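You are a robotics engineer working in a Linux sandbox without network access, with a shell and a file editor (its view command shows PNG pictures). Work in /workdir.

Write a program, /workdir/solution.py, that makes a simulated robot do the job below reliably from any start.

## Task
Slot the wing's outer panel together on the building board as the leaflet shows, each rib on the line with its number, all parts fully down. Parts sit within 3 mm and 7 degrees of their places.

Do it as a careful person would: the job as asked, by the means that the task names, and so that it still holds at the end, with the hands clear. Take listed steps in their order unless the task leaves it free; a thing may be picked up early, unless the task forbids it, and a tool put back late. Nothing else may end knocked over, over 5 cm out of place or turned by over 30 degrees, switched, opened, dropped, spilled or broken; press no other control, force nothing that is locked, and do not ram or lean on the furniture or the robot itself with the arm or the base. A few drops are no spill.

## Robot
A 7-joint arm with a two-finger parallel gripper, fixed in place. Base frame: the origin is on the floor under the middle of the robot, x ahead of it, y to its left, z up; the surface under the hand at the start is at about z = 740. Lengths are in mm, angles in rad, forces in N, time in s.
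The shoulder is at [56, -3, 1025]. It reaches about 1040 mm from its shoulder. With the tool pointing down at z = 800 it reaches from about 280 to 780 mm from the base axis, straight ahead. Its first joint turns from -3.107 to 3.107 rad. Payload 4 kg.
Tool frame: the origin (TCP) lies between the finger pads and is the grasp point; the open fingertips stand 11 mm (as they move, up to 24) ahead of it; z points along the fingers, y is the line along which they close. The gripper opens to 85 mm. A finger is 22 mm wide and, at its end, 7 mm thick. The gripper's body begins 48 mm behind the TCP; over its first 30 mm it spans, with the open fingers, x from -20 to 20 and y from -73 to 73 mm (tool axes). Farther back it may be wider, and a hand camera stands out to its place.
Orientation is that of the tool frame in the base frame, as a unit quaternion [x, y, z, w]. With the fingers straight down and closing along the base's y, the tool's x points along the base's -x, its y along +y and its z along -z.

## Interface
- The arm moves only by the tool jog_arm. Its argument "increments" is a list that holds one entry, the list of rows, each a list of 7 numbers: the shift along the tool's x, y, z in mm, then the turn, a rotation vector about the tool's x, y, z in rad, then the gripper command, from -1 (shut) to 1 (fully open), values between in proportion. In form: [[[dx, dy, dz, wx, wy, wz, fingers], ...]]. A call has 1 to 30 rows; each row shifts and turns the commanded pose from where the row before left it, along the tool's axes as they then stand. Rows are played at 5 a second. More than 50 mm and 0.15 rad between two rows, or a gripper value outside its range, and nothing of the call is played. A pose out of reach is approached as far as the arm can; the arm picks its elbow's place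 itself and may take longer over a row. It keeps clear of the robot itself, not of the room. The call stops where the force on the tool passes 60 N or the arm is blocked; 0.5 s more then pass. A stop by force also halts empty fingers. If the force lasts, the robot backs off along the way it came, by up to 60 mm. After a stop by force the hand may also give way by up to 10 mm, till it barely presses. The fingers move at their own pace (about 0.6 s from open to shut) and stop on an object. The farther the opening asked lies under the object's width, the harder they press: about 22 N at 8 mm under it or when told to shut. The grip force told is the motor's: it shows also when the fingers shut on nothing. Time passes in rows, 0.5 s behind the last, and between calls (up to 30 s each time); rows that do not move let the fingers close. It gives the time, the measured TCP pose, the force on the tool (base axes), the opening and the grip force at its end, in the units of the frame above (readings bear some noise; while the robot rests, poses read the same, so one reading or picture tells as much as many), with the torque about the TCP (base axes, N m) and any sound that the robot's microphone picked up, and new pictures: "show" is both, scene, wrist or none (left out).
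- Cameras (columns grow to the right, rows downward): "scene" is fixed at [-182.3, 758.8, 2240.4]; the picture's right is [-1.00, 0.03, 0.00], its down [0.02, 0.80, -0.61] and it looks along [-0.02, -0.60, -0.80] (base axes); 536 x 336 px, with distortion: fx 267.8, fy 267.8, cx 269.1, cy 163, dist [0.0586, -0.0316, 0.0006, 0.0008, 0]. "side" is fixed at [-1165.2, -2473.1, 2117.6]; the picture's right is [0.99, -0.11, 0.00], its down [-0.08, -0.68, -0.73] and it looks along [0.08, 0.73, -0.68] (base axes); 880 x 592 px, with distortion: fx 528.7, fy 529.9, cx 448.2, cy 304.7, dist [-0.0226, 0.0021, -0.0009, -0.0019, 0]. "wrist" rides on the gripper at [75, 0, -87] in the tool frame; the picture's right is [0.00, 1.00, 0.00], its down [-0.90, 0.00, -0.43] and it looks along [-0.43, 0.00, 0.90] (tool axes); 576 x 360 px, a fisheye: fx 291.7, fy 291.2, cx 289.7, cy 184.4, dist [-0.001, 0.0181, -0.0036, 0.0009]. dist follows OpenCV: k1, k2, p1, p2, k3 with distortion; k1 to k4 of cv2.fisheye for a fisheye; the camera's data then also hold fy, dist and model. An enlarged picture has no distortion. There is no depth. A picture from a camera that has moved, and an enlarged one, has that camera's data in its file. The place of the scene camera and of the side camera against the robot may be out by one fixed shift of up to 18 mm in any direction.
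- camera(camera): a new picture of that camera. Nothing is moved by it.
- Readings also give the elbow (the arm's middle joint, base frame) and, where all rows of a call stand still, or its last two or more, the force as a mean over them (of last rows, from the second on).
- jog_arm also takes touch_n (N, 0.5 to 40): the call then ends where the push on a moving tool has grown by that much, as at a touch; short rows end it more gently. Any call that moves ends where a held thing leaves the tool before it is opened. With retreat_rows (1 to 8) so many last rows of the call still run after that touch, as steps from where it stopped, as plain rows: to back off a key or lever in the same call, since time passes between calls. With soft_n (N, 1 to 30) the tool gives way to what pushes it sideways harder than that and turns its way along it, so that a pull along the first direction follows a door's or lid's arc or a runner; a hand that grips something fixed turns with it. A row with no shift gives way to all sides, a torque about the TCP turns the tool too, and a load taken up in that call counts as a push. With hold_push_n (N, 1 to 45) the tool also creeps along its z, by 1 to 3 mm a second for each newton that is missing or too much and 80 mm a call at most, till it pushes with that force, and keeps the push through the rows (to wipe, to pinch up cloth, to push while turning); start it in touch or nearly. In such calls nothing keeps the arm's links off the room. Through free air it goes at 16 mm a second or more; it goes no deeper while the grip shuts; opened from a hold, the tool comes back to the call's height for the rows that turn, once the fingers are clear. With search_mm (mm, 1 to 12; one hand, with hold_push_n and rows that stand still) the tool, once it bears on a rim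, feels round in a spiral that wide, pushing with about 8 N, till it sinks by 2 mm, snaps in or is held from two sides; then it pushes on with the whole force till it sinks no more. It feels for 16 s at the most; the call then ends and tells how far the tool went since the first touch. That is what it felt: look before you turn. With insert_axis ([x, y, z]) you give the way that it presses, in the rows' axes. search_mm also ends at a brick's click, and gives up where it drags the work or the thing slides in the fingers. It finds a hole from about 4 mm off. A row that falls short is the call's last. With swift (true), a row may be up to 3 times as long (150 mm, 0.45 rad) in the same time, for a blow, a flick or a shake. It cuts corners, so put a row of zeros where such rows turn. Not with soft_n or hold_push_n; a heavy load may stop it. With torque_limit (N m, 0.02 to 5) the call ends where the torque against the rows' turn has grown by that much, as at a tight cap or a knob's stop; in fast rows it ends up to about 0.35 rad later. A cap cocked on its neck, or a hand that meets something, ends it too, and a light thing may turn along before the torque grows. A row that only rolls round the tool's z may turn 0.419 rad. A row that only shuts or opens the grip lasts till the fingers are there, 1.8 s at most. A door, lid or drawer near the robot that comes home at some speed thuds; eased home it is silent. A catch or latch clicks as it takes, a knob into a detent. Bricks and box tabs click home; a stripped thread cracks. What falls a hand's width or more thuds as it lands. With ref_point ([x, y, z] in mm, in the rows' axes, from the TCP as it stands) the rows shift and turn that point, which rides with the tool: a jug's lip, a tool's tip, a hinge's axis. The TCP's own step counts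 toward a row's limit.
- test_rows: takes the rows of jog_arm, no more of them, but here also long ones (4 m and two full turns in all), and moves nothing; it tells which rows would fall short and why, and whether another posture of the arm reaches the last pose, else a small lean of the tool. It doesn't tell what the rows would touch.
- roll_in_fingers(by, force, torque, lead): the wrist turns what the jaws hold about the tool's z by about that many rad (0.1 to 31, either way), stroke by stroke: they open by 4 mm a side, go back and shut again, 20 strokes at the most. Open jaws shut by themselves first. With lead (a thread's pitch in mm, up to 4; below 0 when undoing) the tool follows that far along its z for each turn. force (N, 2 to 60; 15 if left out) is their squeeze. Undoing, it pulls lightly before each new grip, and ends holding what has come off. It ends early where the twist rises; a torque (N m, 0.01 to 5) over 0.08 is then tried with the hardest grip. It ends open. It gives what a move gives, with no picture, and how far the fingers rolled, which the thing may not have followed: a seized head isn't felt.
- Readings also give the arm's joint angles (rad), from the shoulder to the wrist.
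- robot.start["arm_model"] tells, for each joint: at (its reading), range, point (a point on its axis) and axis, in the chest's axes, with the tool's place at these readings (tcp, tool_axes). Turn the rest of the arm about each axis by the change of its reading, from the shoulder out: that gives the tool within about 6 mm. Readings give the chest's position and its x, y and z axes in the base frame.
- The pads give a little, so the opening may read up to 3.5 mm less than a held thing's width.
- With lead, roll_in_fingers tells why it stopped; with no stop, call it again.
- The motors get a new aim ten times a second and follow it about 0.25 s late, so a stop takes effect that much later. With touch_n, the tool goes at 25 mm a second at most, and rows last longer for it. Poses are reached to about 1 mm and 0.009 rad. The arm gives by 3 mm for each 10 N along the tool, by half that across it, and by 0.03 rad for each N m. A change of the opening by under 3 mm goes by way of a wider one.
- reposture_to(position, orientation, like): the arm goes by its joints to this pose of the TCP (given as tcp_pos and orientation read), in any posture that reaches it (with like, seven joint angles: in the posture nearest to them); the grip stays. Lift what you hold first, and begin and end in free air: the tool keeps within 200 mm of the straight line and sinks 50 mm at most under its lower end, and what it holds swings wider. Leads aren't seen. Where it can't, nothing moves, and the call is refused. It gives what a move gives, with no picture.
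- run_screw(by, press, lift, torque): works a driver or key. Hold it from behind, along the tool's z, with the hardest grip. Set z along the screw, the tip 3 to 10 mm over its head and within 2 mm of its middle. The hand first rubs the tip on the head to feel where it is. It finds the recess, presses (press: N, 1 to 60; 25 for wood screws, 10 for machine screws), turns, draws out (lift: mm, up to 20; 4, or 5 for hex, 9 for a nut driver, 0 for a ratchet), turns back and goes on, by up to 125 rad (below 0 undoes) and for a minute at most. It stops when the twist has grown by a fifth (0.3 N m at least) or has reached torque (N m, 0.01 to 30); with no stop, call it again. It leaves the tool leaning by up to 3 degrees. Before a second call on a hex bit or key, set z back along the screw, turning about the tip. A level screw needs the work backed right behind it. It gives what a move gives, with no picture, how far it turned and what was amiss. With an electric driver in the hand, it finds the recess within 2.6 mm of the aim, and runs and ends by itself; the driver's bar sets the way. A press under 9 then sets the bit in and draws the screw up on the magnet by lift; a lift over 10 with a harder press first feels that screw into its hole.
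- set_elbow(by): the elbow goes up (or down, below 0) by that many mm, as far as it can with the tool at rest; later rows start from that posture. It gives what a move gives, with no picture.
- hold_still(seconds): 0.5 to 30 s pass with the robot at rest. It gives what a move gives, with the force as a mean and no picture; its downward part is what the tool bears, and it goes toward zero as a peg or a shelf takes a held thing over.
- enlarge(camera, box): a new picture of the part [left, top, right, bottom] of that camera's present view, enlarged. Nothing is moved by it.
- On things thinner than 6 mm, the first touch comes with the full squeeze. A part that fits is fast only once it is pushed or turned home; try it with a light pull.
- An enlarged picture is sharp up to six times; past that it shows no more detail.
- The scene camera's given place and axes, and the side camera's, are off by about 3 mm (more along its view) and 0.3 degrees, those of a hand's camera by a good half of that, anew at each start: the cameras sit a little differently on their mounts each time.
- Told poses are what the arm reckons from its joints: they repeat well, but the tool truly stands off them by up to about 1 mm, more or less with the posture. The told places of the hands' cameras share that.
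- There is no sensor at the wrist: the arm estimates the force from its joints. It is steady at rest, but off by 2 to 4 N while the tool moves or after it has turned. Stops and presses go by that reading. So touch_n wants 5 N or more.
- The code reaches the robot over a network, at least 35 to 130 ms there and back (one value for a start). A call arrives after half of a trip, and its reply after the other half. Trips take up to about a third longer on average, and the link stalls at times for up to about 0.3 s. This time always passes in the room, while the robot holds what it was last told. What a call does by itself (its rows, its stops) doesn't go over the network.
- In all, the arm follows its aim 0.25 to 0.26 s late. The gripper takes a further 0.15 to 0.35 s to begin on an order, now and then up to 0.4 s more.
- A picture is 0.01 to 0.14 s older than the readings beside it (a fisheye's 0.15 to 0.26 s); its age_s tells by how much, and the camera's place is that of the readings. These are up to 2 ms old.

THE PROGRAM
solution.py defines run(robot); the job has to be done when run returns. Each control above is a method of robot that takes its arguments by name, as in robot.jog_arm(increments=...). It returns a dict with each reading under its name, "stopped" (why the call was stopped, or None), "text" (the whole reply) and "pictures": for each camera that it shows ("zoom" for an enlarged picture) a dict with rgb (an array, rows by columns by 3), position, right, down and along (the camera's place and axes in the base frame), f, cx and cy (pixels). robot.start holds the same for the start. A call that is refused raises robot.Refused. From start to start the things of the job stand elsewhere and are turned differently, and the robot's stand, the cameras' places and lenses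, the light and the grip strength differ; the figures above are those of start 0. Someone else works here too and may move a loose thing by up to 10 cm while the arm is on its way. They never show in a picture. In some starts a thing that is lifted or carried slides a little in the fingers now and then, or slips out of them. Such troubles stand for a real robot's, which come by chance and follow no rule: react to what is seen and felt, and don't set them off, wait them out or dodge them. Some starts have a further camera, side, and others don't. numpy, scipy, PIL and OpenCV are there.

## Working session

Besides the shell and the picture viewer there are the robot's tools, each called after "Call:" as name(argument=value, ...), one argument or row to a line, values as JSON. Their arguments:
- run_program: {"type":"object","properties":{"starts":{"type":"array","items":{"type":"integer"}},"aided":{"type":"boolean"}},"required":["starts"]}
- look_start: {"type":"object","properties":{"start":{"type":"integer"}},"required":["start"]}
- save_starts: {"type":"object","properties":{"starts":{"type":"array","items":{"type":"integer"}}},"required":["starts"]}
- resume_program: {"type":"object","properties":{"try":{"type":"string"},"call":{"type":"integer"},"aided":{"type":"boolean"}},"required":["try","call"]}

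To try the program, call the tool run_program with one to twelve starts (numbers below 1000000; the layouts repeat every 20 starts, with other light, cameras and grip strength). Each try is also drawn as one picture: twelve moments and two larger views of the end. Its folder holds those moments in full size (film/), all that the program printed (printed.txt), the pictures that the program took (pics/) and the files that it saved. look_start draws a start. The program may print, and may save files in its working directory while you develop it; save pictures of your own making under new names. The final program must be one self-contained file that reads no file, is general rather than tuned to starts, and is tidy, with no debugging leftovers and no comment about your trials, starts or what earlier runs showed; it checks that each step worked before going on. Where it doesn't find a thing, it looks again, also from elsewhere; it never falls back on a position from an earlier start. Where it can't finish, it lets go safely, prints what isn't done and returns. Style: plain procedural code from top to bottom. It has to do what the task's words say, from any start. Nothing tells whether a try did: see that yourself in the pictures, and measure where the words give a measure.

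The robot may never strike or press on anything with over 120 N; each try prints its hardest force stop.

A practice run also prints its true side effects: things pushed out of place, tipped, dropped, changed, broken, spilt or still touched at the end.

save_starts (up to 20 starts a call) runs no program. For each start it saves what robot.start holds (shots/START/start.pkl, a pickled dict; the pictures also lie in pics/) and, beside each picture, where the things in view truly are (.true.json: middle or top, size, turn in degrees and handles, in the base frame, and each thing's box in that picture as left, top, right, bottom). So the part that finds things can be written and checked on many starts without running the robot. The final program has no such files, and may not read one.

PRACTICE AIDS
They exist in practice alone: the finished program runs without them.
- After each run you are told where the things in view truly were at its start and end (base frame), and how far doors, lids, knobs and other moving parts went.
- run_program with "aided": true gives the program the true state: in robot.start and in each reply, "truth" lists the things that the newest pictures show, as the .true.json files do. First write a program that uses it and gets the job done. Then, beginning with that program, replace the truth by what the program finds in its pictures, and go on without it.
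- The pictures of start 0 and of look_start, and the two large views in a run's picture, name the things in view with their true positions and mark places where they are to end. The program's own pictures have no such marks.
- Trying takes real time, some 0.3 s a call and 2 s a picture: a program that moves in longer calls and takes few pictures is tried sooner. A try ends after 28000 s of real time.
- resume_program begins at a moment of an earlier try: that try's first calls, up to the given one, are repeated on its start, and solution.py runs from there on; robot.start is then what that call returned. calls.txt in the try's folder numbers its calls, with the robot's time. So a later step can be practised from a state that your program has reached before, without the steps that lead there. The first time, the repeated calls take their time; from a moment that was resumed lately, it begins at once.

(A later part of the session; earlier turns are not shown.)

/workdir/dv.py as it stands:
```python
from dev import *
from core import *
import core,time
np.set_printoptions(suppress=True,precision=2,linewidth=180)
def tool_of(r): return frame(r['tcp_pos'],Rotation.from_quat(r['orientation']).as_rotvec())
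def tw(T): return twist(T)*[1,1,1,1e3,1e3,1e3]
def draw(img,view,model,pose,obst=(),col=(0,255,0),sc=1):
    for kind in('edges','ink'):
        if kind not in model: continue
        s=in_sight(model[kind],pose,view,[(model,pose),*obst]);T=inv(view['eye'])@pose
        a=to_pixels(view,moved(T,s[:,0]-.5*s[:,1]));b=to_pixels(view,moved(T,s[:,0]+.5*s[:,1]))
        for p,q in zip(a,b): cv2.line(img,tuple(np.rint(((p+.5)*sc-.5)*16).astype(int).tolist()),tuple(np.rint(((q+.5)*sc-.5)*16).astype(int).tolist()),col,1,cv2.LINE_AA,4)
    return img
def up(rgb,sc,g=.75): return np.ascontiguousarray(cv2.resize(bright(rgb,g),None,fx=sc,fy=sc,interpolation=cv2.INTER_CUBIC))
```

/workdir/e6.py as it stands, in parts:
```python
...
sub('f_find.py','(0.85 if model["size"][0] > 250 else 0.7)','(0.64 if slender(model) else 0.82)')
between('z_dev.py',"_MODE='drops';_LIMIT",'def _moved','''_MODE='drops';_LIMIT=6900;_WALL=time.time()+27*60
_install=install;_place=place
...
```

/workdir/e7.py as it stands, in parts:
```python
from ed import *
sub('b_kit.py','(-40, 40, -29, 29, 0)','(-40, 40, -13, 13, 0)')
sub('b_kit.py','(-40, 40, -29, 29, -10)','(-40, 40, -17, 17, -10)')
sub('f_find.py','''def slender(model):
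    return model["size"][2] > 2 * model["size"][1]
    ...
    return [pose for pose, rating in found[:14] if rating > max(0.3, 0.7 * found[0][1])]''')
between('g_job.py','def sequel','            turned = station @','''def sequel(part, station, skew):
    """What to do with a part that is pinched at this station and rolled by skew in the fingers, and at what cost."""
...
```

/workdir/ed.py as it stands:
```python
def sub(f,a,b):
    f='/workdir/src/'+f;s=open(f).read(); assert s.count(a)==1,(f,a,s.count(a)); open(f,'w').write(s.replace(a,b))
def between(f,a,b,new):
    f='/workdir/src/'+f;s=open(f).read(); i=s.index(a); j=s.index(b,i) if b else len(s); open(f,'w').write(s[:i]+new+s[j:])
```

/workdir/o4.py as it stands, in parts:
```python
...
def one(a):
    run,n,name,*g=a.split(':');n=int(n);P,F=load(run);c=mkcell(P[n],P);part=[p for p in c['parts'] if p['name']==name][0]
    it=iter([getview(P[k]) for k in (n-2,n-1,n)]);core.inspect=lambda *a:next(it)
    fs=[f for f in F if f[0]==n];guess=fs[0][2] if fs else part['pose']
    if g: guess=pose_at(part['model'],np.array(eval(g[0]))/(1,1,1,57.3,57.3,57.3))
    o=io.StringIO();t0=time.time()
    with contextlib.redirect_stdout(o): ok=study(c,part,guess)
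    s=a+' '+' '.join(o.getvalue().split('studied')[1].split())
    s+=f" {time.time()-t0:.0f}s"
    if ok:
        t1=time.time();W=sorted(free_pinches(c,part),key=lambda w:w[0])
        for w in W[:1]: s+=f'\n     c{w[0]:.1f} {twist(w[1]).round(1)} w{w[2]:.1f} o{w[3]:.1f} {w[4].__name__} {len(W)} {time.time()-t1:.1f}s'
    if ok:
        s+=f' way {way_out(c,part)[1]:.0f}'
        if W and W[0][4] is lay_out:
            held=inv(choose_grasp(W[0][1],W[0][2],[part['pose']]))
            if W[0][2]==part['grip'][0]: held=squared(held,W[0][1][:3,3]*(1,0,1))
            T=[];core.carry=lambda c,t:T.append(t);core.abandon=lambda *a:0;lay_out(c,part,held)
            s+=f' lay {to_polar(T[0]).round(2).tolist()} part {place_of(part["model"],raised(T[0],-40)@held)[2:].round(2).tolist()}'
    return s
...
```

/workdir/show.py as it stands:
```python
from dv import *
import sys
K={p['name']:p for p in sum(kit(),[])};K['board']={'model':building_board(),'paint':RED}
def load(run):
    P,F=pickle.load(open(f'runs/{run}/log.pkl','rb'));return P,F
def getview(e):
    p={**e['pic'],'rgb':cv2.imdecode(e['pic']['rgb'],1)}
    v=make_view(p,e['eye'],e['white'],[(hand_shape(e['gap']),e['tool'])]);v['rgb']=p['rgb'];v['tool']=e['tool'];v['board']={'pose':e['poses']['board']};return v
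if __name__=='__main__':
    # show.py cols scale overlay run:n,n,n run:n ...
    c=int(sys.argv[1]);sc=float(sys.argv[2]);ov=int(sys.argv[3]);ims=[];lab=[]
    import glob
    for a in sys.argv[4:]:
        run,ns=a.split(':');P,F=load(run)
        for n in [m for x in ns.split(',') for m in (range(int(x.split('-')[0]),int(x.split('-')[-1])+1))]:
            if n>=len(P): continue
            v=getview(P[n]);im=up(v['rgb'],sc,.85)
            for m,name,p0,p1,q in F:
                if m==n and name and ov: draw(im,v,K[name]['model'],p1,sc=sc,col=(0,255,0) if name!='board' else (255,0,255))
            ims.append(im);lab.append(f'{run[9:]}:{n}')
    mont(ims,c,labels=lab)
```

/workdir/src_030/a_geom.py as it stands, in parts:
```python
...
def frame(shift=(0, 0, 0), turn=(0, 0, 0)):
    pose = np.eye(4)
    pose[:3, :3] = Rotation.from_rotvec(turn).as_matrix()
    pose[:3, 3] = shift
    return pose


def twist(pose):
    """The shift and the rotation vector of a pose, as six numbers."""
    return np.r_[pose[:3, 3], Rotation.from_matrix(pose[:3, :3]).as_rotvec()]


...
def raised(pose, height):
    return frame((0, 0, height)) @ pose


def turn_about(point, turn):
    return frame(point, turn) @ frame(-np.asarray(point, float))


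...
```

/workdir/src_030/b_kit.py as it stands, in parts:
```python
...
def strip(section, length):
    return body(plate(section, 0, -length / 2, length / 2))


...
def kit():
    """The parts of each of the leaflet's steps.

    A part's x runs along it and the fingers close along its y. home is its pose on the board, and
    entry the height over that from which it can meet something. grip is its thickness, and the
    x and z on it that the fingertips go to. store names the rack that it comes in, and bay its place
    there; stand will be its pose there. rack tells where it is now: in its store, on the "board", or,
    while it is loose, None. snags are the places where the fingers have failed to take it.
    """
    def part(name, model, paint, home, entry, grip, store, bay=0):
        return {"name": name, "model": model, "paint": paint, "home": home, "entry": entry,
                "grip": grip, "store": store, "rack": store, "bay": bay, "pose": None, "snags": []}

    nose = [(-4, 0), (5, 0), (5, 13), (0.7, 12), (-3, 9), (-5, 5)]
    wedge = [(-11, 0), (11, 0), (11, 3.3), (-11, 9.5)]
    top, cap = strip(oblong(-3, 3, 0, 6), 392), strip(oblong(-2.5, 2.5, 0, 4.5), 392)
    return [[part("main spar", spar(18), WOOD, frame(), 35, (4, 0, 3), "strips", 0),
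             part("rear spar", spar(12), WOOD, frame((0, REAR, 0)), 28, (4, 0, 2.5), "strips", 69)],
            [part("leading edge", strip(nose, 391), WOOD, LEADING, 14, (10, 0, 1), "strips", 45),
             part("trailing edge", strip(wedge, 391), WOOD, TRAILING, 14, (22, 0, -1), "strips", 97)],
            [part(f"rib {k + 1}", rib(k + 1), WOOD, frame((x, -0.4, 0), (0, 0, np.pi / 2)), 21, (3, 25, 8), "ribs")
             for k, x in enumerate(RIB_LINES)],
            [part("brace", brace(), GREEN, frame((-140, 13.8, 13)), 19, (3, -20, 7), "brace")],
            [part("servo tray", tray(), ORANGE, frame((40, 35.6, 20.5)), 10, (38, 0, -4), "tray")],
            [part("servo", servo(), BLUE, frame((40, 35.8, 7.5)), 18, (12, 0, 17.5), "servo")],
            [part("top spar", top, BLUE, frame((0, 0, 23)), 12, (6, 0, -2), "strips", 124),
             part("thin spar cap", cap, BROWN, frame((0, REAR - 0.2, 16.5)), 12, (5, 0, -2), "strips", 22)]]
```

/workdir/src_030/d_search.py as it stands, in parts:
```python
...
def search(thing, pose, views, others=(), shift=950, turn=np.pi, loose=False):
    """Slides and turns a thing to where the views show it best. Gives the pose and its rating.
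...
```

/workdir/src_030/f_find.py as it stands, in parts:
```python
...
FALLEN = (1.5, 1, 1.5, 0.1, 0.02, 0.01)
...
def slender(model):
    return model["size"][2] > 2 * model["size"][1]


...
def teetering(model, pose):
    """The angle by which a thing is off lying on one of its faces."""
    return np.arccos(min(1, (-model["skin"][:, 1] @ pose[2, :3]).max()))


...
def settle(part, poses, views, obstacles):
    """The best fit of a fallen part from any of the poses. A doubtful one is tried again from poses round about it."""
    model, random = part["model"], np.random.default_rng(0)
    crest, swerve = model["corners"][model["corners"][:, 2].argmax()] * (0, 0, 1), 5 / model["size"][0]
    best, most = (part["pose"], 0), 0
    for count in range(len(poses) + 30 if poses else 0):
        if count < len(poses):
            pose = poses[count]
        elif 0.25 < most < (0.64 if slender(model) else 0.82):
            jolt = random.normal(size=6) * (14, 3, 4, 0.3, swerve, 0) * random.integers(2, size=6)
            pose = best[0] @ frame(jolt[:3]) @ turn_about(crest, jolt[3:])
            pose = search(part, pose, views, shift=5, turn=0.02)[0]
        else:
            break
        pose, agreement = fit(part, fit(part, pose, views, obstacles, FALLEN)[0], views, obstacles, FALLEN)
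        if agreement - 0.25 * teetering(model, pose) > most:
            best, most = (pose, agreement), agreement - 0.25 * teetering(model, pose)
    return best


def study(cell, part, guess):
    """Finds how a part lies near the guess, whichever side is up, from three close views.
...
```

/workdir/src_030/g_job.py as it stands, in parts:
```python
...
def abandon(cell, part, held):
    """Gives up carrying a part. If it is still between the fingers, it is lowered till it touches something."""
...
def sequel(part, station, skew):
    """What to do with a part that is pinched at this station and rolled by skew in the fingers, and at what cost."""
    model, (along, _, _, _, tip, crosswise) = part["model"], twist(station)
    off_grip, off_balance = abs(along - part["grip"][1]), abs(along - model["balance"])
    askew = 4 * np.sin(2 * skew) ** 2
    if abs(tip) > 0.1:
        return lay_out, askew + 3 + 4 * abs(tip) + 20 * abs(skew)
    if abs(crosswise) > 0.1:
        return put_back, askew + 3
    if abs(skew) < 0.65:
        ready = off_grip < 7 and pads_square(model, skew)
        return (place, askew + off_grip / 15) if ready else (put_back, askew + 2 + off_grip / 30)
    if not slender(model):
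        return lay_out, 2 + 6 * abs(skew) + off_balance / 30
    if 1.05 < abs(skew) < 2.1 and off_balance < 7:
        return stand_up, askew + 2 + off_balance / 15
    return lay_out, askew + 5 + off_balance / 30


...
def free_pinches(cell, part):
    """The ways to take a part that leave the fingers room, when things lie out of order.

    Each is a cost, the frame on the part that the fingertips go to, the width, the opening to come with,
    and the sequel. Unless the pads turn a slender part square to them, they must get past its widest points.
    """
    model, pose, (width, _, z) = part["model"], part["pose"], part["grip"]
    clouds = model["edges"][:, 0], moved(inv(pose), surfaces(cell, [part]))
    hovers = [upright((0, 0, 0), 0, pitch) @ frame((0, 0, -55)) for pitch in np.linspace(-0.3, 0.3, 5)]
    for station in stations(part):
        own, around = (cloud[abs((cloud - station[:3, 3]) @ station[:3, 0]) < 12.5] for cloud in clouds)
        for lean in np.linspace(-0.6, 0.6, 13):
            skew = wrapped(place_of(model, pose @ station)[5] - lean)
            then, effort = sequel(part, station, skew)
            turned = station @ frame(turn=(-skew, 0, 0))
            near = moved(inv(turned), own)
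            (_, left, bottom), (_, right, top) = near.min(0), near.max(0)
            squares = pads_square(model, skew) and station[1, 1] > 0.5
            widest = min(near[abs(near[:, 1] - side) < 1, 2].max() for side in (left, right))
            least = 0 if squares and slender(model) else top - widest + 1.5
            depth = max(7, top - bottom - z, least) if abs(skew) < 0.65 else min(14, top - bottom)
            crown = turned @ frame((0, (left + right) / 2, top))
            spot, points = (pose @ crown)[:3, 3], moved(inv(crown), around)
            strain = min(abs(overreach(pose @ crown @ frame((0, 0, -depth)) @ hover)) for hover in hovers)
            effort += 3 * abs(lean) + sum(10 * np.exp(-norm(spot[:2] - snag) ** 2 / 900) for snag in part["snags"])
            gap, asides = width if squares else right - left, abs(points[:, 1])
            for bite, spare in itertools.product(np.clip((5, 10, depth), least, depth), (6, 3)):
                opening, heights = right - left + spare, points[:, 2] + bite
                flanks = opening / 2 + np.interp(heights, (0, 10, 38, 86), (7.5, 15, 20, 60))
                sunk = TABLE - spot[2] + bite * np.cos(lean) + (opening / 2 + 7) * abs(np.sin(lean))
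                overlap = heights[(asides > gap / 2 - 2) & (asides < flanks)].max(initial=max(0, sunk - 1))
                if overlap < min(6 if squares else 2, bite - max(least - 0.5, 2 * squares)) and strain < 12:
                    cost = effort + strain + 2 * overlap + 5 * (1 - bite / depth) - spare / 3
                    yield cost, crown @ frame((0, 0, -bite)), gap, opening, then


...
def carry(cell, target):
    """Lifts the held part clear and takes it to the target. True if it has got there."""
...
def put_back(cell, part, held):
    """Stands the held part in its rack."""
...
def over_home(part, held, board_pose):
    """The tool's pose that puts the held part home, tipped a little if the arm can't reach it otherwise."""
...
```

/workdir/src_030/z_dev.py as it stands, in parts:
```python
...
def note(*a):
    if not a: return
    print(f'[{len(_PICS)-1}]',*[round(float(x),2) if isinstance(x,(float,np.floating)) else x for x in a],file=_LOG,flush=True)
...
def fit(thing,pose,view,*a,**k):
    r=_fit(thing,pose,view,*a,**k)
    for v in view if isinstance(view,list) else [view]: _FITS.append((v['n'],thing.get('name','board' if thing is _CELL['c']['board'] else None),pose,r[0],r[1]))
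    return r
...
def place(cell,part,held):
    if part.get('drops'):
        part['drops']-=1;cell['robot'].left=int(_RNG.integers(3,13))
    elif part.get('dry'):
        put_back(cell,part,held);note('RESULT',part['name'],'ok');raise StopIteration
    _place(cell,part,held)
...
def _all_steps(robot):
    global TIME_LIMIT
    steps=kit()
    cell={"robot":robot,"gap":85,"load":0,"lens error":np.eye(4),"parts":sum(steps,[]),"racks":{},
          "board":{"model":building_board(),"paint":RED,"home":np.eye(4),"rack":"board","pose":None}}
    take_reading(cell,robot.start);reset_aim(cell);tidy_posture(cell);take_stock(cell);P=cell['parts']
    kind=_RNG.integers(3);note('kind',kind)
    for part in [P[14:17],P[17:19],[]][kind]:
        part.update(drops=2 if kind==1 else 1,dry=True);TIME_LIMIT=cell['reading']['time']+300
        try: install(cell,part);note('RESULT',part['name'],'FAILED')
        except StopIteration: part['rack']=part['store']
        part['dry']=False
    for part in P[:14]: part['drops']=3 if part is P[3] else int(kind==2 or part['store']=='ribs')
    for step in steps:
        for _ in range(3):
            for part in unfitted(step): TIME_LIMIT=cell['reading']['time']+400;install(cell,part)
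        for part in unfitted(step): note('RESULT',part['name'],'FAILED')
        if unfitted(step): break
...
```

```bash
cd /workdir && sed -i '/if max(nums(B\[0\]))<35:pass/d' dr.py; python3 dr.py 030 | sed 's/short//g; s/put_back/PB/g; s/lay_out/LO/g; s/DROP L lost/DROP/g;s/DROP lost/DROP/g' | tail -n +13
```

```text
   [33]servo: DROP [37]S(z756 p0 r-0 a0.72) G(-0.5 place x0 z18 sk0.0) put-0.57 => servo ok
   [50]trailing edge: DROP G(0.0 place x0 z-1 sk-0.0) [52]missed14.4 G(-0.3 PB x60 z-0 sk0.2) put1.01 [59]S(z758 p-0 r1 a0.92) G(0.1 place x0 z1 sk0.1) [59]missed12.4 [64]S(z758 p-0 r1 a0.9) G(-0.5 PB x-55 z-1 sk0.3) [64]missed15.2 [69]S(z758 p-0 r1 a0.9) G(-0.4 PB x-140 z-3 sk0.5) [69]missed10.8 [74]S(z760 p-1 r1 a0.94) G(0.3 place x0 z1 sk0.1) [74]missed12.8 [79]S(z761 p-1 r0 a0.91) nofree [79]SLIDE(h26,-1,-15)
   [81]rib 1: [86]S(z761 p-1 r1 a0.92) limit END[86]
== 030_start143 
   [15]top spar: DROP G(-0.4 place x0 z-2 sk-0.0) DROP [22]S(z758 p-0 r4 a0.97) G(-0.6 place x0 z1 sk-0.1) put0.06 => top spar ok
   [23]thin spar cap: DROP [28]S(z758 p-0 r-3 a0.98) G(0.0 place x0 z-0 sk0.1) DROP [33]S(z758 p-0 r-0 a0.85) G(-0.1 place x0 z-0 sk0.0) put-0.16 => thin spar cap ok
   [46]trailing edge: DROP G(-0.1 place x0 z-2 sk0.1) DROP [53]S(z764 p-0 r25 a0.9) G(-0.3 PB x0 z2 sk-0.5) [53]missed14.4 [58]S(z762 p-0 r21 a0.83) G(-0.0 PB x-55 z3 sk-0.5) put1.96 [63]S(z759 p1 r0 a0.99) G(-0.6 place x0 z2 sk-0.0) [63]missed13.7 [68]S(z759 p1 r0 a0.99) G(-0.0 PB x-60 z1 sk0.1) [68]missed14.1 [73]S(z757 p-0 r0 a0.99) G(-0.3 PB x145 z-2 sk0.4) L put-3.67 [78]S(z761 p0 r-20 a0.99) G(-0.1 place x0 z0 sk0.2) [78]missed14.8 [83]S(z760 p0 r-18 a1.0) G(0.2 PB x60 z-4 sk0.3) put5.61 limit END[86]
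== 030_start144 
   [15]brace: DROP [19]S(z760 p0 r0 a0) ? hunt0.86 [23]S(z762 p0 r0 a0.9) G(-0.5 place x-25 z7 sk-0.0) put-0.41 => brace ok
   [24]servo tray: DROP [28]S(z754 p-22 r22 a0.21) ? hunt0.98 [32]S(z743 p-0 r0 a0.8) G(-0.2 place x0 z-2 sk-0.0) put-0.71 => servo tray ok
   [33]servo: DROP [37]S(z760 p0 r0 a0) ? hunt0.78 [41]S(z771 p0 r0 a0.73) G(0.4 place x0 z18 sk-0.0) put0.27 => servo ok
   [54]trailing edge: DROP [59]S(z762 p-0 r-163 a0.81) G(-0.6 LO x0 z8 sk2.7) laid-2.26 -0.17 -2.49 [64]S(z760 p-0 r18 a0.86) G(0.0 place x0 z-1 sk-0.0) DROP [69]S(z764 p-0 r24 a0.9) limit END[69]
== 030_start145 
   [15]main spar: DROP [20]S(z766 p-0 r-0 a0.81) G(0.7 place x0 z3 sk0.0) seat-0.42
   [24]rear spar: DROP [29]S(z766 p2 r-1 a0.76) G(0.2 place x0 z2 sk0.0) seat-0.86
   [33]leading edge: DROP [38]S(z760 p0 r134 a0.83) nofree [38]SLIDE(h28,1,21)
   [40]rib 1: [45]S(z759 p0 r136 a0.8) nofree [45]SLIDE(h27,1,22)
   [47]rib 1: [52]S(z760 p0 r135 a0.8) nofree [52]SLIDE(h28,1,18)
   [54]rib 1: [59]S(z761 p0 r-9 a0.74) G(0.2 PB x185 z6 sk-0.1) [59]missed0.0 [64]S(z755 p1 r77 a0.71) G(8.9 LO x-75 z6 sk-1.3) [64]missed19.2 [69]S(z766 p0 r93 a0.85) G(0.4 LO x0 z6 sk-1.5) laid4.44 0.0 0.83 [74]S(z762 p1 r-104 a0.97) G(-0.2 LO x0 z4 sk1.2) laid-3.23 -0.19 -0.78
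   [75]trailing edge: DROP [80]S(z762 p-0 r5 a0.81) limit END[80]
== 030_start148 
   [15]main spar: DROP [20]S(z759 p-0 r-100 a0.7) G(-0.6 stand_up x0 z10 sk1.8) [21]flipped3.5 put-2.27 G(-0.1 place x0 z3 sk0.0) seat0.29
   [27]rear spar: DROP [32]S(z760 p0 r0 a0) ? hunt0.54 [36]S(z760 p-0 r-0 a0.69) G(0.5 place x0 z2 sk0.1) seat-0.08
   [40]leading edge: DROP [45]S(z760 p-0 r115 a0.88) G(-0.3 LO x170 z8 sk-2.2) [45]missed10.0 [50]S(z762 p0 r91 a0.97) G(0.7 LO x0 z6 sk-1.3) [50]missed3.2 [55]S(z762 p0 r80 a0.98) nofree [55]SLIDE(h28,-1,-15)
   [57]rib 1: [62]S(z754 p-0 r166 a0.7) nofree [62]SLIDE(h21,1,45)
   [63]trailing edge: ? follow0.7
   [67]rib 1: [72]S(z761 p0 r127 a0.96) G(-0.1 LO x0 z8 sk-2.2) laid-0.73 0.05 1.64 [77]S(z758 p0 r124 a0.99) G(-0.6 LO x-5 z9 sk-2.2) laid-2.03 0.05 1.58 [82]S(z761 p0 r-38 a0.94)
   [85]trailing edge: DROP [90]S(z764 p0 r29 a0.9) limit END[90]
== 030_start154 
   [15]brace: DROP [19]S(z747 p0 r-0 a0.82) G(-0.5 PB x-30 z7 sk0.0) put-0.26 [23]S(z752 p0 r-0 a0.81) G(-0.2 place x-20 z11 sk0.0) put-0.05 => brace ok
   [24]servo tray: DROP [28]S(z743 p-1 r7 a0.83) G(-0.2 PB x-0 z-2 sk0.0) put-3.95 G(-0.3 place x0 z-4 sk-0.0) put-3.25 => servo tray ok
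   [30]servo: DROP [34]S(z760 p0 r0 a0) ? hunt0.85 [38]S(z758 p22 r163 a0.57) G(0.1 LO x-8 z5 sk-2.7) [38]missed0.0 [42]S(z758 p1 r-156 a0.62) nofree [42]SLIDE(h34,0,0) => servo FAILED
   [55]trailing edge: [55]missed16.0 [60]S(z757 p0 r4 a0.93) G(-0.1 PB x-60 z-1 sk0.2) [60]missed15.3 [65]S(z757 p0 r4 a0.93) nofree [65]SLIDE(h21,-1,-45)
   [67]rib 1: [72]S(z757 p-0 r4 a0.97) limit END[72]
== 030_start155 
   [15]brace: lost G(-0.1 place x-20 z7 sk0.0) put0.24 => brace ok
   [17]servo tray: DROP [21]S(z741 p0 r0 a0.91) nofree [21]SLIDE(h3,1,6)
   [23]rib 1: nofree [24]SLIDE(h3,1,1) => servo tray FAILED
   [25]servo: DROP [29]S(z745 p-0 r91 a0.6) G(-0.3 stand_up x0 z16 sk-1.6) [30]flipped11.6 put0.02 [34]S(z756 p0 r1 a0.78) G(-0.2 place x0 z18 sk-0.0) put-0.01 => servo ok
   [47]trailing edge: [47]missed15.6 [52]S(z756 p0 r2 a0.9) G(-0.0 PB x-140 z-3 sk0.5) [52]missed11.2 [57]S(z759 p-1 r2 a0.9) nofree [57]SLIDE(h24,-1,-15)
   [59]rib 1: [64]S(z759 p-1 r3 a0.86) G(-0.5 place x0 z-1 sk-0.0) DROP [69]S(z775 p6 r-159 a0.39) ? hunt0.98 [73]S(z763 p-0 r25 a0.83) limit END[75]
== 030_start156 
   [15]brace: DROP [19]S(z748 p0 r0 a0.82) G(-0.8 place x-20 z7 sk-0.0) L => brace ok
   [20]servo tray: DROP [24]S(z756 p-1 r-1 a0.78) G(0.2 place x0 z-4 sk0.0) put-2.61 => servo tray ok
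   [25]servo: DROP [29]S(z756 p-1 r0 a0.78) G(-0.2 place x0 z18 sk-0.0) put-0.49 => servo ok
   [42]trailing edge: DROP [47]S(z772 p-4 r28 a0.51) ? hunt0.89 [51]S(z772 p-4 r1 a0.88) G(0.1 place x0 z2 sk-0.0) [51]missed13.2 [56]S(z764 p-0 r26 a0.81) nofree [58]SLIDE(h27,-1,-45)
   [60]rib 1: [65]S(z764 p-0 r18 a0.82) G(0.0 PB x-5 z3 sk-0.4) L [65]missed14.4 [70]S(z763 p0 r22 a0.81) limit END[70]
== 030_start157 
   [15]brace: DROP G(-0.2 place x-20 z7 sk0.0) put-0.21 => brace ok
   [17]servo tray: DROP [21]S(z756 p0 r-0 a0.89) G(-0.3 place x0 z-4 sk0.0) put-4.18 => servo tray ok
   [22]servo: DROP [26]S(z760 p0 r0 a0) ? hunt1.28 [30]S(z761 p72 r3 a0.56) hunt0.0 hunt1.0 [37]S(z762 p72 r3 a0.65) G(0.9 LO x-11 z18 sk-0.0) laid20.79 0.7 0.0 [41]S(z764 p-34 r115 a0.61) G(-0.4 LO x10 z11 sk-0.2) laid18.2 -1.31 0.0 [45]S(z764 p-83 r-150 a0.25) ? hunt0.7 [49]S(z763 p-9 r178 a0.37) hunt0.38 limit END[49]
== 030_start158 
   [15]top spar: DROP [20]S(z757 p0 r-2 a0.91) G(-0.7 place x0 z1 sk0.0) DROP [25]S(z756 p0 r5 a0.85) G(-0.6 place x0 z1 sk-0.1) put-0.6 => top spar ok
   [26]thin spar cap: DROP [31]S(z760 p0 r0 a0) ? hunt0.97 [35]S(z770 p-4 r4 a0.89) G(-0.7 place x0 z-2 sk-0.1) DROP [40]S(z757 p0 r2 a0.77) G(0.3 place x0 z-0 sk-0.0) put-0.37 => thin spar cap ok
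   [53]trailing edge: DROP G(-0.4 place x0 z0 sk0.1) [55]missed15.1 [60]S(z756 p0 r2 a0.99) G(0.2 PB x-140 z-2 sk0.4) L [60]missed10.9 [65]S(z758 p-1 r-1 a0.89) G(-0.5 place x0 z-2 sk0.1) DROP [70]S(z763 p-4 r-172 a0.86) G(0.3 LO x0 z6 sk2.7) laid-3.45 -0.14 -2.5 [75]S(z758 p1 r4 a0.95) G(-0.1 place x0 z-0 sk0.1) [75]missed15.1 [80]S(z758 p1 r1 a0.98) G(-0.3 PB x-60 z0 sk0.1) [80]missed14.8 [85]S(z756 p0 r2 a0.99) G(-1.0 PB x-145 z-2 sk0.4) [90]S(z760 p-0 r17 a0.92) G(0.2 place x0 z-1 sk0.0) DROP [97]S(z762 p0 r6 a0.91) G(-0.3 place x0 z-2 sk-0.1) seat0.11
   [101]rib 1: DROP [105]S(z748 p0 r58 a0.87) G(-0.8 PB x100 z9 sk-0.6) limit END[105]
== 030_start159 
   [19]top spar: DROP [24]S(z764 p2 r3 a0.92) G(-0.2 place x0 z-2 sk-0.1) DROP [29]S(z758 p0 r5 a0.89) G(-0.9 place x0 z1 sk-0.1) put0.03 => top spar ok
   [30]thin spar cap: DROP [35]S(z753 p0 r-4 a0.54) ? hunt1.05 [39]S(z756 p-0 r8 a0.82) G(0.7 place x0 z-0 sk-0.1) DROP [44]S(z772 p-3 r-8 a0.82) G(-0.2 place x0 z-2 sk0.1) put-3.24 => thin spar cap ok
   [57]trailing edge: DROP [62]S(z757 p0 r-164 a0.85) G(0.4 LO x-45 z4 sk3.1) laid-3.63 -0.21 -2.58 [67]S(z756 p-0 r-152 a0.99) G(-0.5 LO x25 z8 sk3.0) laid-0.72 0.03 -2.3 [72]S(z759 p0 r-164 a0.92) G(-0.6 LO x15 z7 sk2.8) L [72]missed14.0 [77]S(z759 p0 r-163 a0.94) G(-0.6 LO x75 z8 sk2.5) [77]missed17.3 [82]S(z760 p0 r-159 a0.99) nofree [82]SLIDE(h28,-1,-17)
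   [84]rib 1: [89]S(z760 p0 r-159 a0.94) G(-0.2 LO x0 z8 sk2.7) laid-2.15 -0.23 -2.27 limit END[89]
```

```bash
cd /workdir && python3 - <<'E'
from ed import *
sub('g_job.py','''            least = 0 if squares and slender(model) else top - widest + 1.5
''','''            least = 0 if squares and slender(model) else top - widest + (4.3 if tapered else 1.5)
''')
sub('g_job.py','''    clouds = model["edges"][:, 0], moved''','''    tapered = np.ptp(model["corners"][model["corners"][:, 1] > 0, 2]) < 0.5 * model["size"][2]
    clouds = model["edges"][:, 0], moved''')
sub('g_job.py','(0, 10, 38, 86), (7.5, 15, 20, 60))','(0, 7, 12, 38, 86), (7.5, 9, 15, 20, 60))')
s=open('o4.py').read()
s=s.replace("for w in W[:1]:","for w in W[:1]+[w for w in W if w[4] is not W[0][4]][:1]:").replace("twist(w[1]).round(1)","twist(w[1])[:4].round(1).tolist()")
open('o4.py','w').write(s)
E
./build.sh; A=(); for c in 142:59 143:53 143:63 143:78 144:69 148:90 155:73 156:51 156:56 156:65 158:75 159:62 159:72 159:82 154:60 155:57; do A+=("030_start$c:trailing edge"); done; time OMP_NUM_THREADS=1 python3 o4.py "${A[@]}"
```

```text
030_start142:59:trailing edge [385.31 192.22 757.89 -90.63 -0.08 1.01] 0.92 0 8s
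     c-2.0 [0.0, -0.1, -1.2, -0.0] w22.0 o28.2 place 1107 1.1s
     c0.3 [-10.0, -0.1, -1.2, -0.0] w22.0 o28.2 put_back 1107 1.1s way -15
030_start143:53:trailing edge [280.4 637.97 764.14 -48.03 -0.02 24.77] 0.91 0 36s
     c4.3 [0.0, -1.9, 0.6, -0.4] w24.0 o30.0 put_back 412 1.1s way 45
030_start143:63:trailing edge [113.52 511.61 759.19 -42.15 1.16 0.26] 0.99 0 9s
     c-1.0 [0.0, -0.0, -1.1, -0.0] w22.0 o25.0 place 1135 1.0s
     c1.3 [-10.0, -0.0, -1.1, -0.0] w22.0 o25.0 put_back 1135 1.0s way -15
030_start143:78:trailing edge [109.51 509.01 760.73 -43.79 0.24 -20.08] 0.99 0 11s
     c-1.0 [0.0, 0.6, -2.6, 0.2] w22.0 o28.2 place 1873 1.1s
     c1.2 [0.0, 1.3, -3.6, 0.3] w22.1 o28.1 put_back 1873 1.1s way -15
030_start144:69:trailing edge [380.39 532.86 764.03 -47.02 -0.12 24.4 ] 0.9 0 35s
     c6.0 [0.0, -2.9, -0.2, -0.5] w23.8 o26.8 put_back 187 0.7s way -45
030_start148:90:trailing edge [ 456.33 675.55 761.82 -48.52 -0.06 -164.56] 0.82 0 13s
     c22.8 [-25.0, 0.0, 5.1, 3.1] w22.6 o25.6 lay_out 128 1.0s way -45 lay [605.19, 1.22, -189.14, 1.16, -0.46, -0.1, -0.02] part [777.18, -0.76, -0.11, -2.61]
030_start155:73:trailing edge [421.73 641.31 763.09 -48.78 -0.21 25.08] 0.84 0 35s
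     c3.8 [-5.0, -2.8, -1.3, -0.4] w24.0 o30.0 put_back 265 1.1s way -45
030_start156:51:trailing edge [373.51 603.74 771.61 -49.81 -3.46 1.36] 0.88 0 7s
     c-0.2 [0.0, -0.5, 0.4, -0.1] w22.0 o29.0 place 1340 1.0s
     c1.2 [20.0, -0.1, -0.7, -0.0] w22.0 o28.2 put_back 1340 1.0s way 45
030_start156:56:trailing edge [378.59 608.03 763.5 -47.67 -0.15 25.51] 0.81 0 36s
     c6.5 [-55.0, -2.0, 0.5, -0.4] w23.9 o29.9 put_back 288 1.1s way -45
030_start156:65:trailing edge [382.65 603.48 763.77 -47.77 -0.33 18.35] 0.82 0 38s
     c4.2 [-5.0, -1.7, -0.3, -0.3] w23.9 o26.9 put_back 288 1.1s way -45
030_start158:75:trailing edge [268.2 367.63 758.18 -42.73 1.18 3.94] 0.95 0 8s
     c-0.9 [0.0, -0.4, -1.7, -0.1] w22.0 o25.6 place 1123 0.7s
     c1.0 [-20.0, 0.1, -1.3, 0.0] w22.0 o28.1 put_back 1123 0.7s way -15
030_start159:62:trailing edge [ 543.84 236.48 756.88 -92.2 0.06 -164.3 ] 0.85 0 11s way 45
030_start159:72:trailing edge [ 389.02 251.09 759.37 -105.54 0.19 -163.49] 0.92 0 7s
     c18.9 [0.0, 0.3, 8.5, 3.1] w22.8 o28.8 lay_out 1302 1.3s way -21 lay [409.8, 0.67, -167.07, 0.91, -0.42, -0.22, -0.05] part [799.62, -1.55, -0.23, -2.64]
030_start159:82:trailing edge [ 385.27 252.69 759.76 -105.56 0.1 -159.29] 0.99 0 9s
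     c20.9 [-40.0, -2.3, 11.2, -2.9] w22.2 o28.2 lay_out 965 1.0s way -17 lay [448.75, 0.71, -206.02, 0.89, 0.7, -0.02, 0.01] part [765.66, -1.57, 0.01, 2.2]
030_start154:60:trailing edge [338.07 430.57 756.92 -46.13 0.04 3.9 ] 0.93 0 8s way -16
030_start155:57:trailing edge [261.53 505.3 759.1 -42.81 -1.22 2.52] 0.9 0 6s
     c2.2 [-55.0, -0.3, -1.5, -0.0] w22.0 o28.4 put_back 1616 1.1s
     c8.0 [-5.0, -0.3, -1.5, -0.0] w22.0 o28.4 place 1616 1.1s way -15
real	2m37.413s
user	4m55.567s
sys	0m4.887s
```

```bash
cd /workdir && OMP_NUM_THREADS=1 python3 show.py 2 0.8 1 030_start142:59 030_start143:78 030_start156:56 030_start159:72; python3 -c "
from PIL import Image;print(Image.open('/workdir/pics/a.png').size)"
```

```text
(922, 922)
```

View /workdir/pics/a.png

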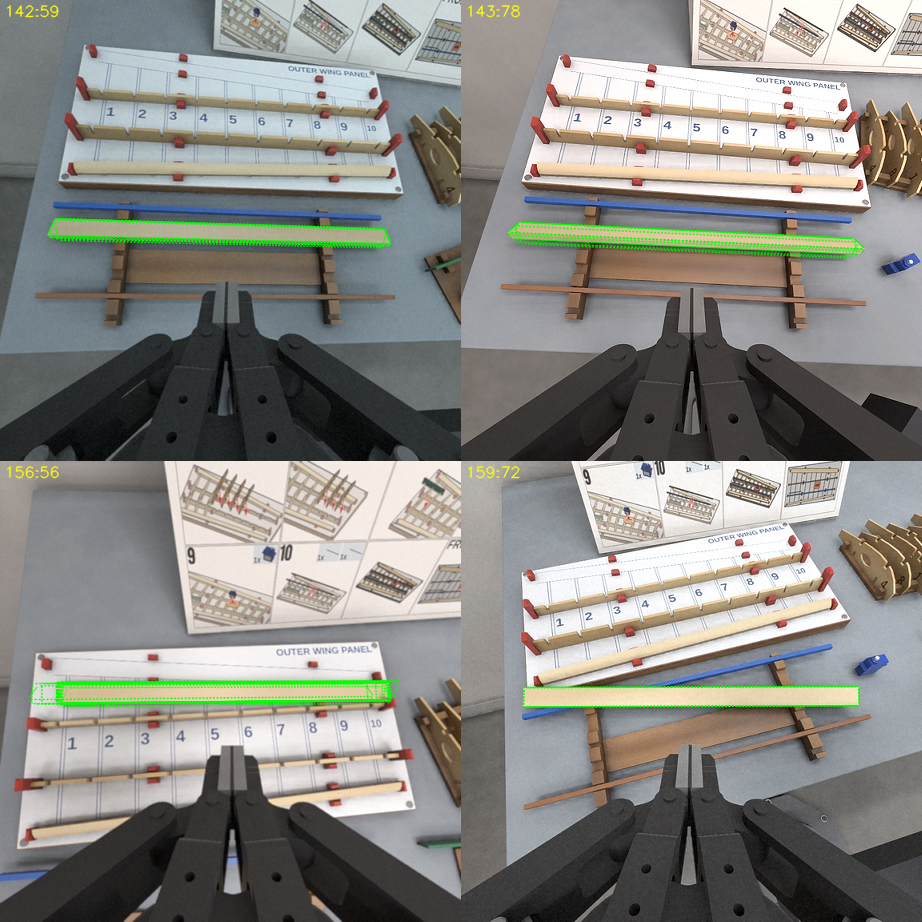

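```bash
cd /workdir && python3 - <<'E'
from ed import *
sub('g_job.py','top - widest + (4.3 if tapered else 1.5)','top - widest + part["catch"]')
sub('g_job.py','''    tapered = np.ptp(model["corners"][model["corners"][:, 1] > 0, 2]) < 0.5 * model["size"][2]
''','')
sub('b_kit.py','''    x and z on it that the fingertips go to. store names the rack that it comes in, and bay its place
    there; stand will be its pose there. rack tells where it is now: in its store, on the "board", or,
    while it is loose, None. snags are the places where the fingers have failed to take it.
''','''    x and z on it that the fingertips go to; catch is how far they must at least get past its widest
    points. store names the rack that it comes in, and bay its place there; stand will be its pose there.
    rack tells where it is now: in its store, on the "board", or, while it is loose, None.
    snags are the places where the fingers have failed to take it.
''')
sub('b_kit.py','grip, store, bay=0):','grip, store, bay=0, catch=1.5):')
sub('b_kit.py','"grip": grip, "store"','"grip": grip, "catch": catch, "store"')
sub('b_kit.py','(22, 0, -1), "strips", 97)','(22, 0, -1), "strips", 97, 4.3)')
sub('g_job.py','''                overlap = heights[(asides > gap / 2 - 2) & (asides < flanks)].max(initial=max(0, sunk - 1))
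                if overlap < min(6 if squares else 2, bite - max(least - 0.5, 2 * squares)) and strain < 12:
                    cost = effort + strain + 2 * overlap + 5 * (1 - bite / depth) - spare / 3
''','''                overlap, graze = (heights[(asides > gap / 2 - 2) & (asides < limit)].max(initial=max(0, sunk - 1))
                                  for limit in (flanks - 1.5, flanks))
                if overlap < min(6 if squares else 2, bite - max(least - 0.5, 2 * squares)) and strain < 12:
                    cost = effort + strain + 2 * graze + 4 * (graze > overlap + 1) + 5 * (1 - bite / depth) - spare / 3
''')
between('f_find.py','    best, most = (part["pose"], 0), 0\n','    return best\n','''    doubt = 0.25 if model["size"][0] < 250 else 0.1  # about a teetering pose; a long strip is often propped up
    best, most = (part["pose"], 0), 0
    for count in range(len(poses) + 24 if poses else 0):
        if count < len(poses):
            pose = poses[count]
        elif 0.25 < most < (0.64 if slender(model) else 0.82):
            jolt = random.normal(size=6) * (14, 3, 4, 0.3, swerve, 0) * random.integers(2, size=6)
            pose = best[0] @ frame(jolt[:3]) @ turn_about(crest, jolt[3:])
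            pose = search(part, pose, views, shift=5, turn=0.02)[0]
        else:
            break
        pose, agreement = fit(part, fit(part, pose, views, obstacles, FALLEN)[0], views, obstacles, FALLEN)
        if agreement - doubt * teetering(model, pose) > most:
            best, most = (pose, agreement), agreement - doubt * teetering(model, pose)
''')
between('z_dev.py',"    kind=_RNG.integers(3)","    for step in steps:",'''    P[3]['drops']=8;P[3]['free']=True
''')
sub('z_dev.py',"    if part.get('drops'):\n","""    if part.pop('free',0):
        if carry(cell,raised(over_home(part,held,cell['board']['pose'])@frame((-20,-12,0)),44)): cell['robot'].left=int(_RNG.integers(4,8));put_back(cell,part,held)
        else: note('claimed REAL');part['drops']=0;abandon(cell,part,held)
        return
    if part.get('drops'):
""")
sub('z_dev.py','27*60','17*60')
E
./build.sh; grep -n "def settle" -A22 src/f_find.py | tail -6;  OMP_NUM_THREADS=1 python3 o4.py "030_start154:60:trailing edge" "030_start148:90:trailing edge" "030_start155:21:servo tray" "030_start145:38:leading edge" "030_start141:41:trailing edge" "030_start159:62:trailing edge"; OMP_NUM_THREADS=1 python3 show.py 3 0.55 1 030_start155:19,24 030_start154:40,42 030_start157:39,45
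```

```text
247-            best, most = (pose, agreement), agreement - doubt * teetering(model, pose)
248-    return best
249-
250-
251-def study(cell, part, guess):
252-    """Finds how a part lies near the guess, whichever side is up, from three close views.
030_start154:60:trailing edge [338.07 430.57 756.92 -46.13 0.04 3.9 ] 0.93 0 7s
     c14.8 [-60.0, 2.1, -4.3, 0.3] w21.9 o24.9 put_back 450 1.0s
     c23.1 [0.0, 0.6, -2.8, 0.1] w22.0 o25.2 place 450 1.0s way -16
030_start148:90:trailing edge [ 456.17 675.71 761.89 -48.53 -0.11 -164.43] 0.82 0 8s
     c22.7 [-25.0, 0.0, 5.1, 3.1] w22.6 o25.6 lay_out 183 1.1s way -45 lay [605.2, 1.22, -189.15, 1.16, -0.46, -0.1, -0.02] part [777.2, -0.76, -0.11, -2.61]
030_start155:21:servo tray [509.24 315.13 741.2 5.82 0.12 0.23] 0.91 0 7s way 6
030_start145:38:leading edge [185.85 505.14 760.31 -44.63 0.14 132.77] 0.83 0 30s way 17
030_start141:41:trailing edge [331.23 491.45 750.97 -44.3 0.27 46.26] 0.83 0 34s way 45
030_start159:62:trailing edge [ 543.84 236.48 756.88 -92.2 0.06 -164.3 ] 0.85 0 12s way 45
```

View /workdir/pics/a.png

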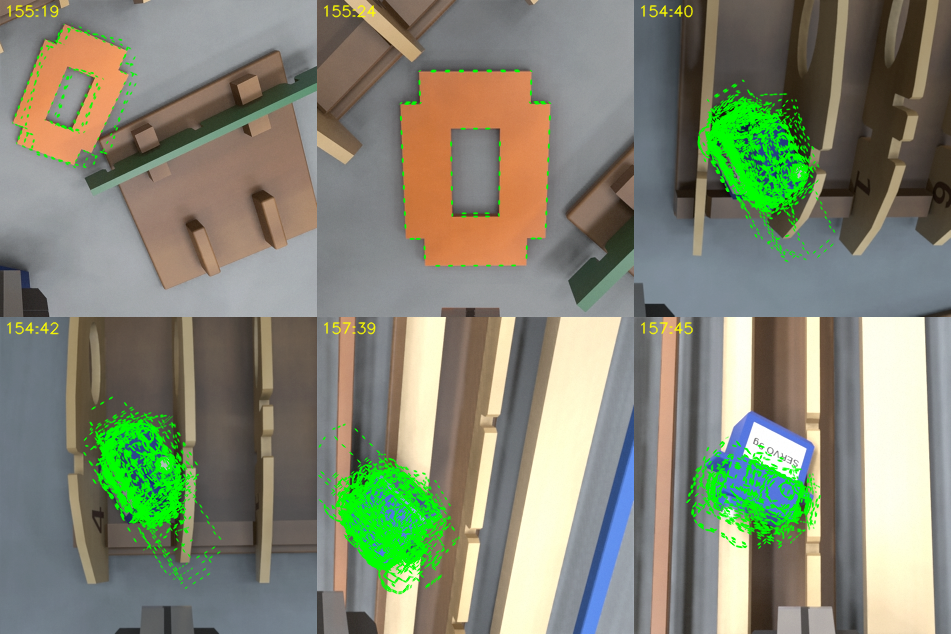

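```bash
cd /workdir && grep -c '"catch"' src/*.py | tr '\n' ' ' && python3 - <<'E'
from ed import *
sub('g_job.py','bite - max(least - 0.5, 2 * squares))','bite - max(least - 0.45 * part["catch"], 2 * squares))')
sub('f_find.py','else 0.82):','else 0.85):')
E
./build.sh; grep -n "_WALL=\|'free'" src/z_dev.py | cut -c1-150; OMP_NUM_THREADS=1 python3 o4.py "030_start148:90:trailing edge" "030_start159:62:trailing edge"; ls runs | tail -3
```

```text
src/a_geom.py:0 src/b_kit.py:1 src/c_see.py:0 src/d_search.py:0 src/e_arm.py:0 src/f_find.py:0 src/g_job.py:1 src/z_dev.py:0 48:_MODE='drops';_LIMIT=6900;_WALL=time.time()+17*60
51:    if part.pop('free',0):
71:    P[3]['drops']=8;P[3]['free']=True
030_start148:90:trailing edge [ 456.41 675.54 761.65 -48.51 -0.02 -164.89] 0.83 0 32s
     c23.1 [-60.0, 0.0, 5.0, 3.1] w22.6 o28.6 lay_out 190 1.1s way -45 lay [619.4, 1.27, -193.4, 1.1, -0.5, -0.1, -0.03] part [776.77, -0.77, -0.1, -2.58]
030_start159:62:trailing edge [ 543.84 236.48 756.88 -92.2 0.06 -164.3 ] 0.85 0 11s
     c29.9 [-85.0, 0.0, 5.1, 3.1] w22.6 o25.6 lay_out 4 0.8s way 45 lay [463.58, 0.82, -189.51, 0.75, -0.55, -0.16, -0.05] part [789.38, -1.57, -0.17, -2.52]
030_start157
030_start158
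030_start159
```

```bash
cd /workdir && python3 - <<'E'
from ed import *
between('f_find.py','def settle(','def study(','''def rated_fit(part, pose, views, obstacles):
    """A fit of a fallen part, and its merit. A teetering pose is unlikely, but less so for a long strip."""
    pose, agreement = fit(part, fit(part, pose, views, obstacles, FALLEN)[0], views, obstacles, FALLEN)
    doubt = 0.25 if part["model"]["size"][0] < 250 else 0.1
    return pose, agreement, agreement - doubt * teetering(part["model"], pose)


def settle(part, poses, views, obstacles):
    """The best fit of a fallen part from any of the poses. Doubtful fits are tried again from round about them."""
    model, random = part["model"], np.random.default_rng(0)
    crest, swerve = model["corners"][model["corners"][:, 2].argmax()] * (0, 0, 1), 5 / model["size"][0]
    fits = sorted((rated_fit(part, pose, views, obstacles) for pose in poses), key=lambda result: -result[2])
    for rank in (0, 1, 0, 2) * 7:
        if not 0.25 < max((result[2] for result in fits), default=0) < (0.64 if slender(model) else 0.85):
            break
        rank %= len(fits)
        jolt = random.normal(size=6) * (14, 3, 4, 0.3, swerve, 0) * random.integers(2, size=6)
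        pose, _ = search(part, fits[rank][0] @ frame(jolt[:3]) @ turn_about(crest, jolt[3:]), views, shift=5, turn=0.02)
        fits[rank] = max(fits[rank], rated_fit(part, pose, views, obstacles), key=lambda result: result[2])
    return max(fits, key=lambda result: result[2], default=(part["pose"], 0))[:2]


''')
E
./build.sh; time OMP_NUM_THREADS=1 python3 o4.py "030_start148:90:trailing edge" "029_start133:72:leading edge" "029_start124:52:trailing edge" "030_start156:47:trailing edge" "030_start155:69:trailing edge" "030_start156:56:trailing edge" | grep -v "^   "
```

```text
030_start148:90:trailing edge [456.5 675.41 764.23 -48.48 0.07 27.16] 0.88 0 36s
029_start133:72:leading edge [ 93.59 459.63 761.3 133.19 -1.06 -62.21] 0.93 0 14s
029_start124:52:trailing edge [ 265.76 425. 750.8 -44.99 -0.04 -109.03] 0.87 0 33s
030_start156:47:trailing edge [372.98 604.41 771.66 -49.87 -3.67 0.81] 0.95 0 9s
030_start155:69:trailing edge [421.93 641.12 763.9 -48.78 -0.06 29.14] 0.9 0 7s
030_start156:56:trailing edge [378.61 607.98 763.56 -47.67 -0.14 26.12] 0.82 0 37s
real	1m31.117s
user	2m25.393s
sys	0m2.697s
```

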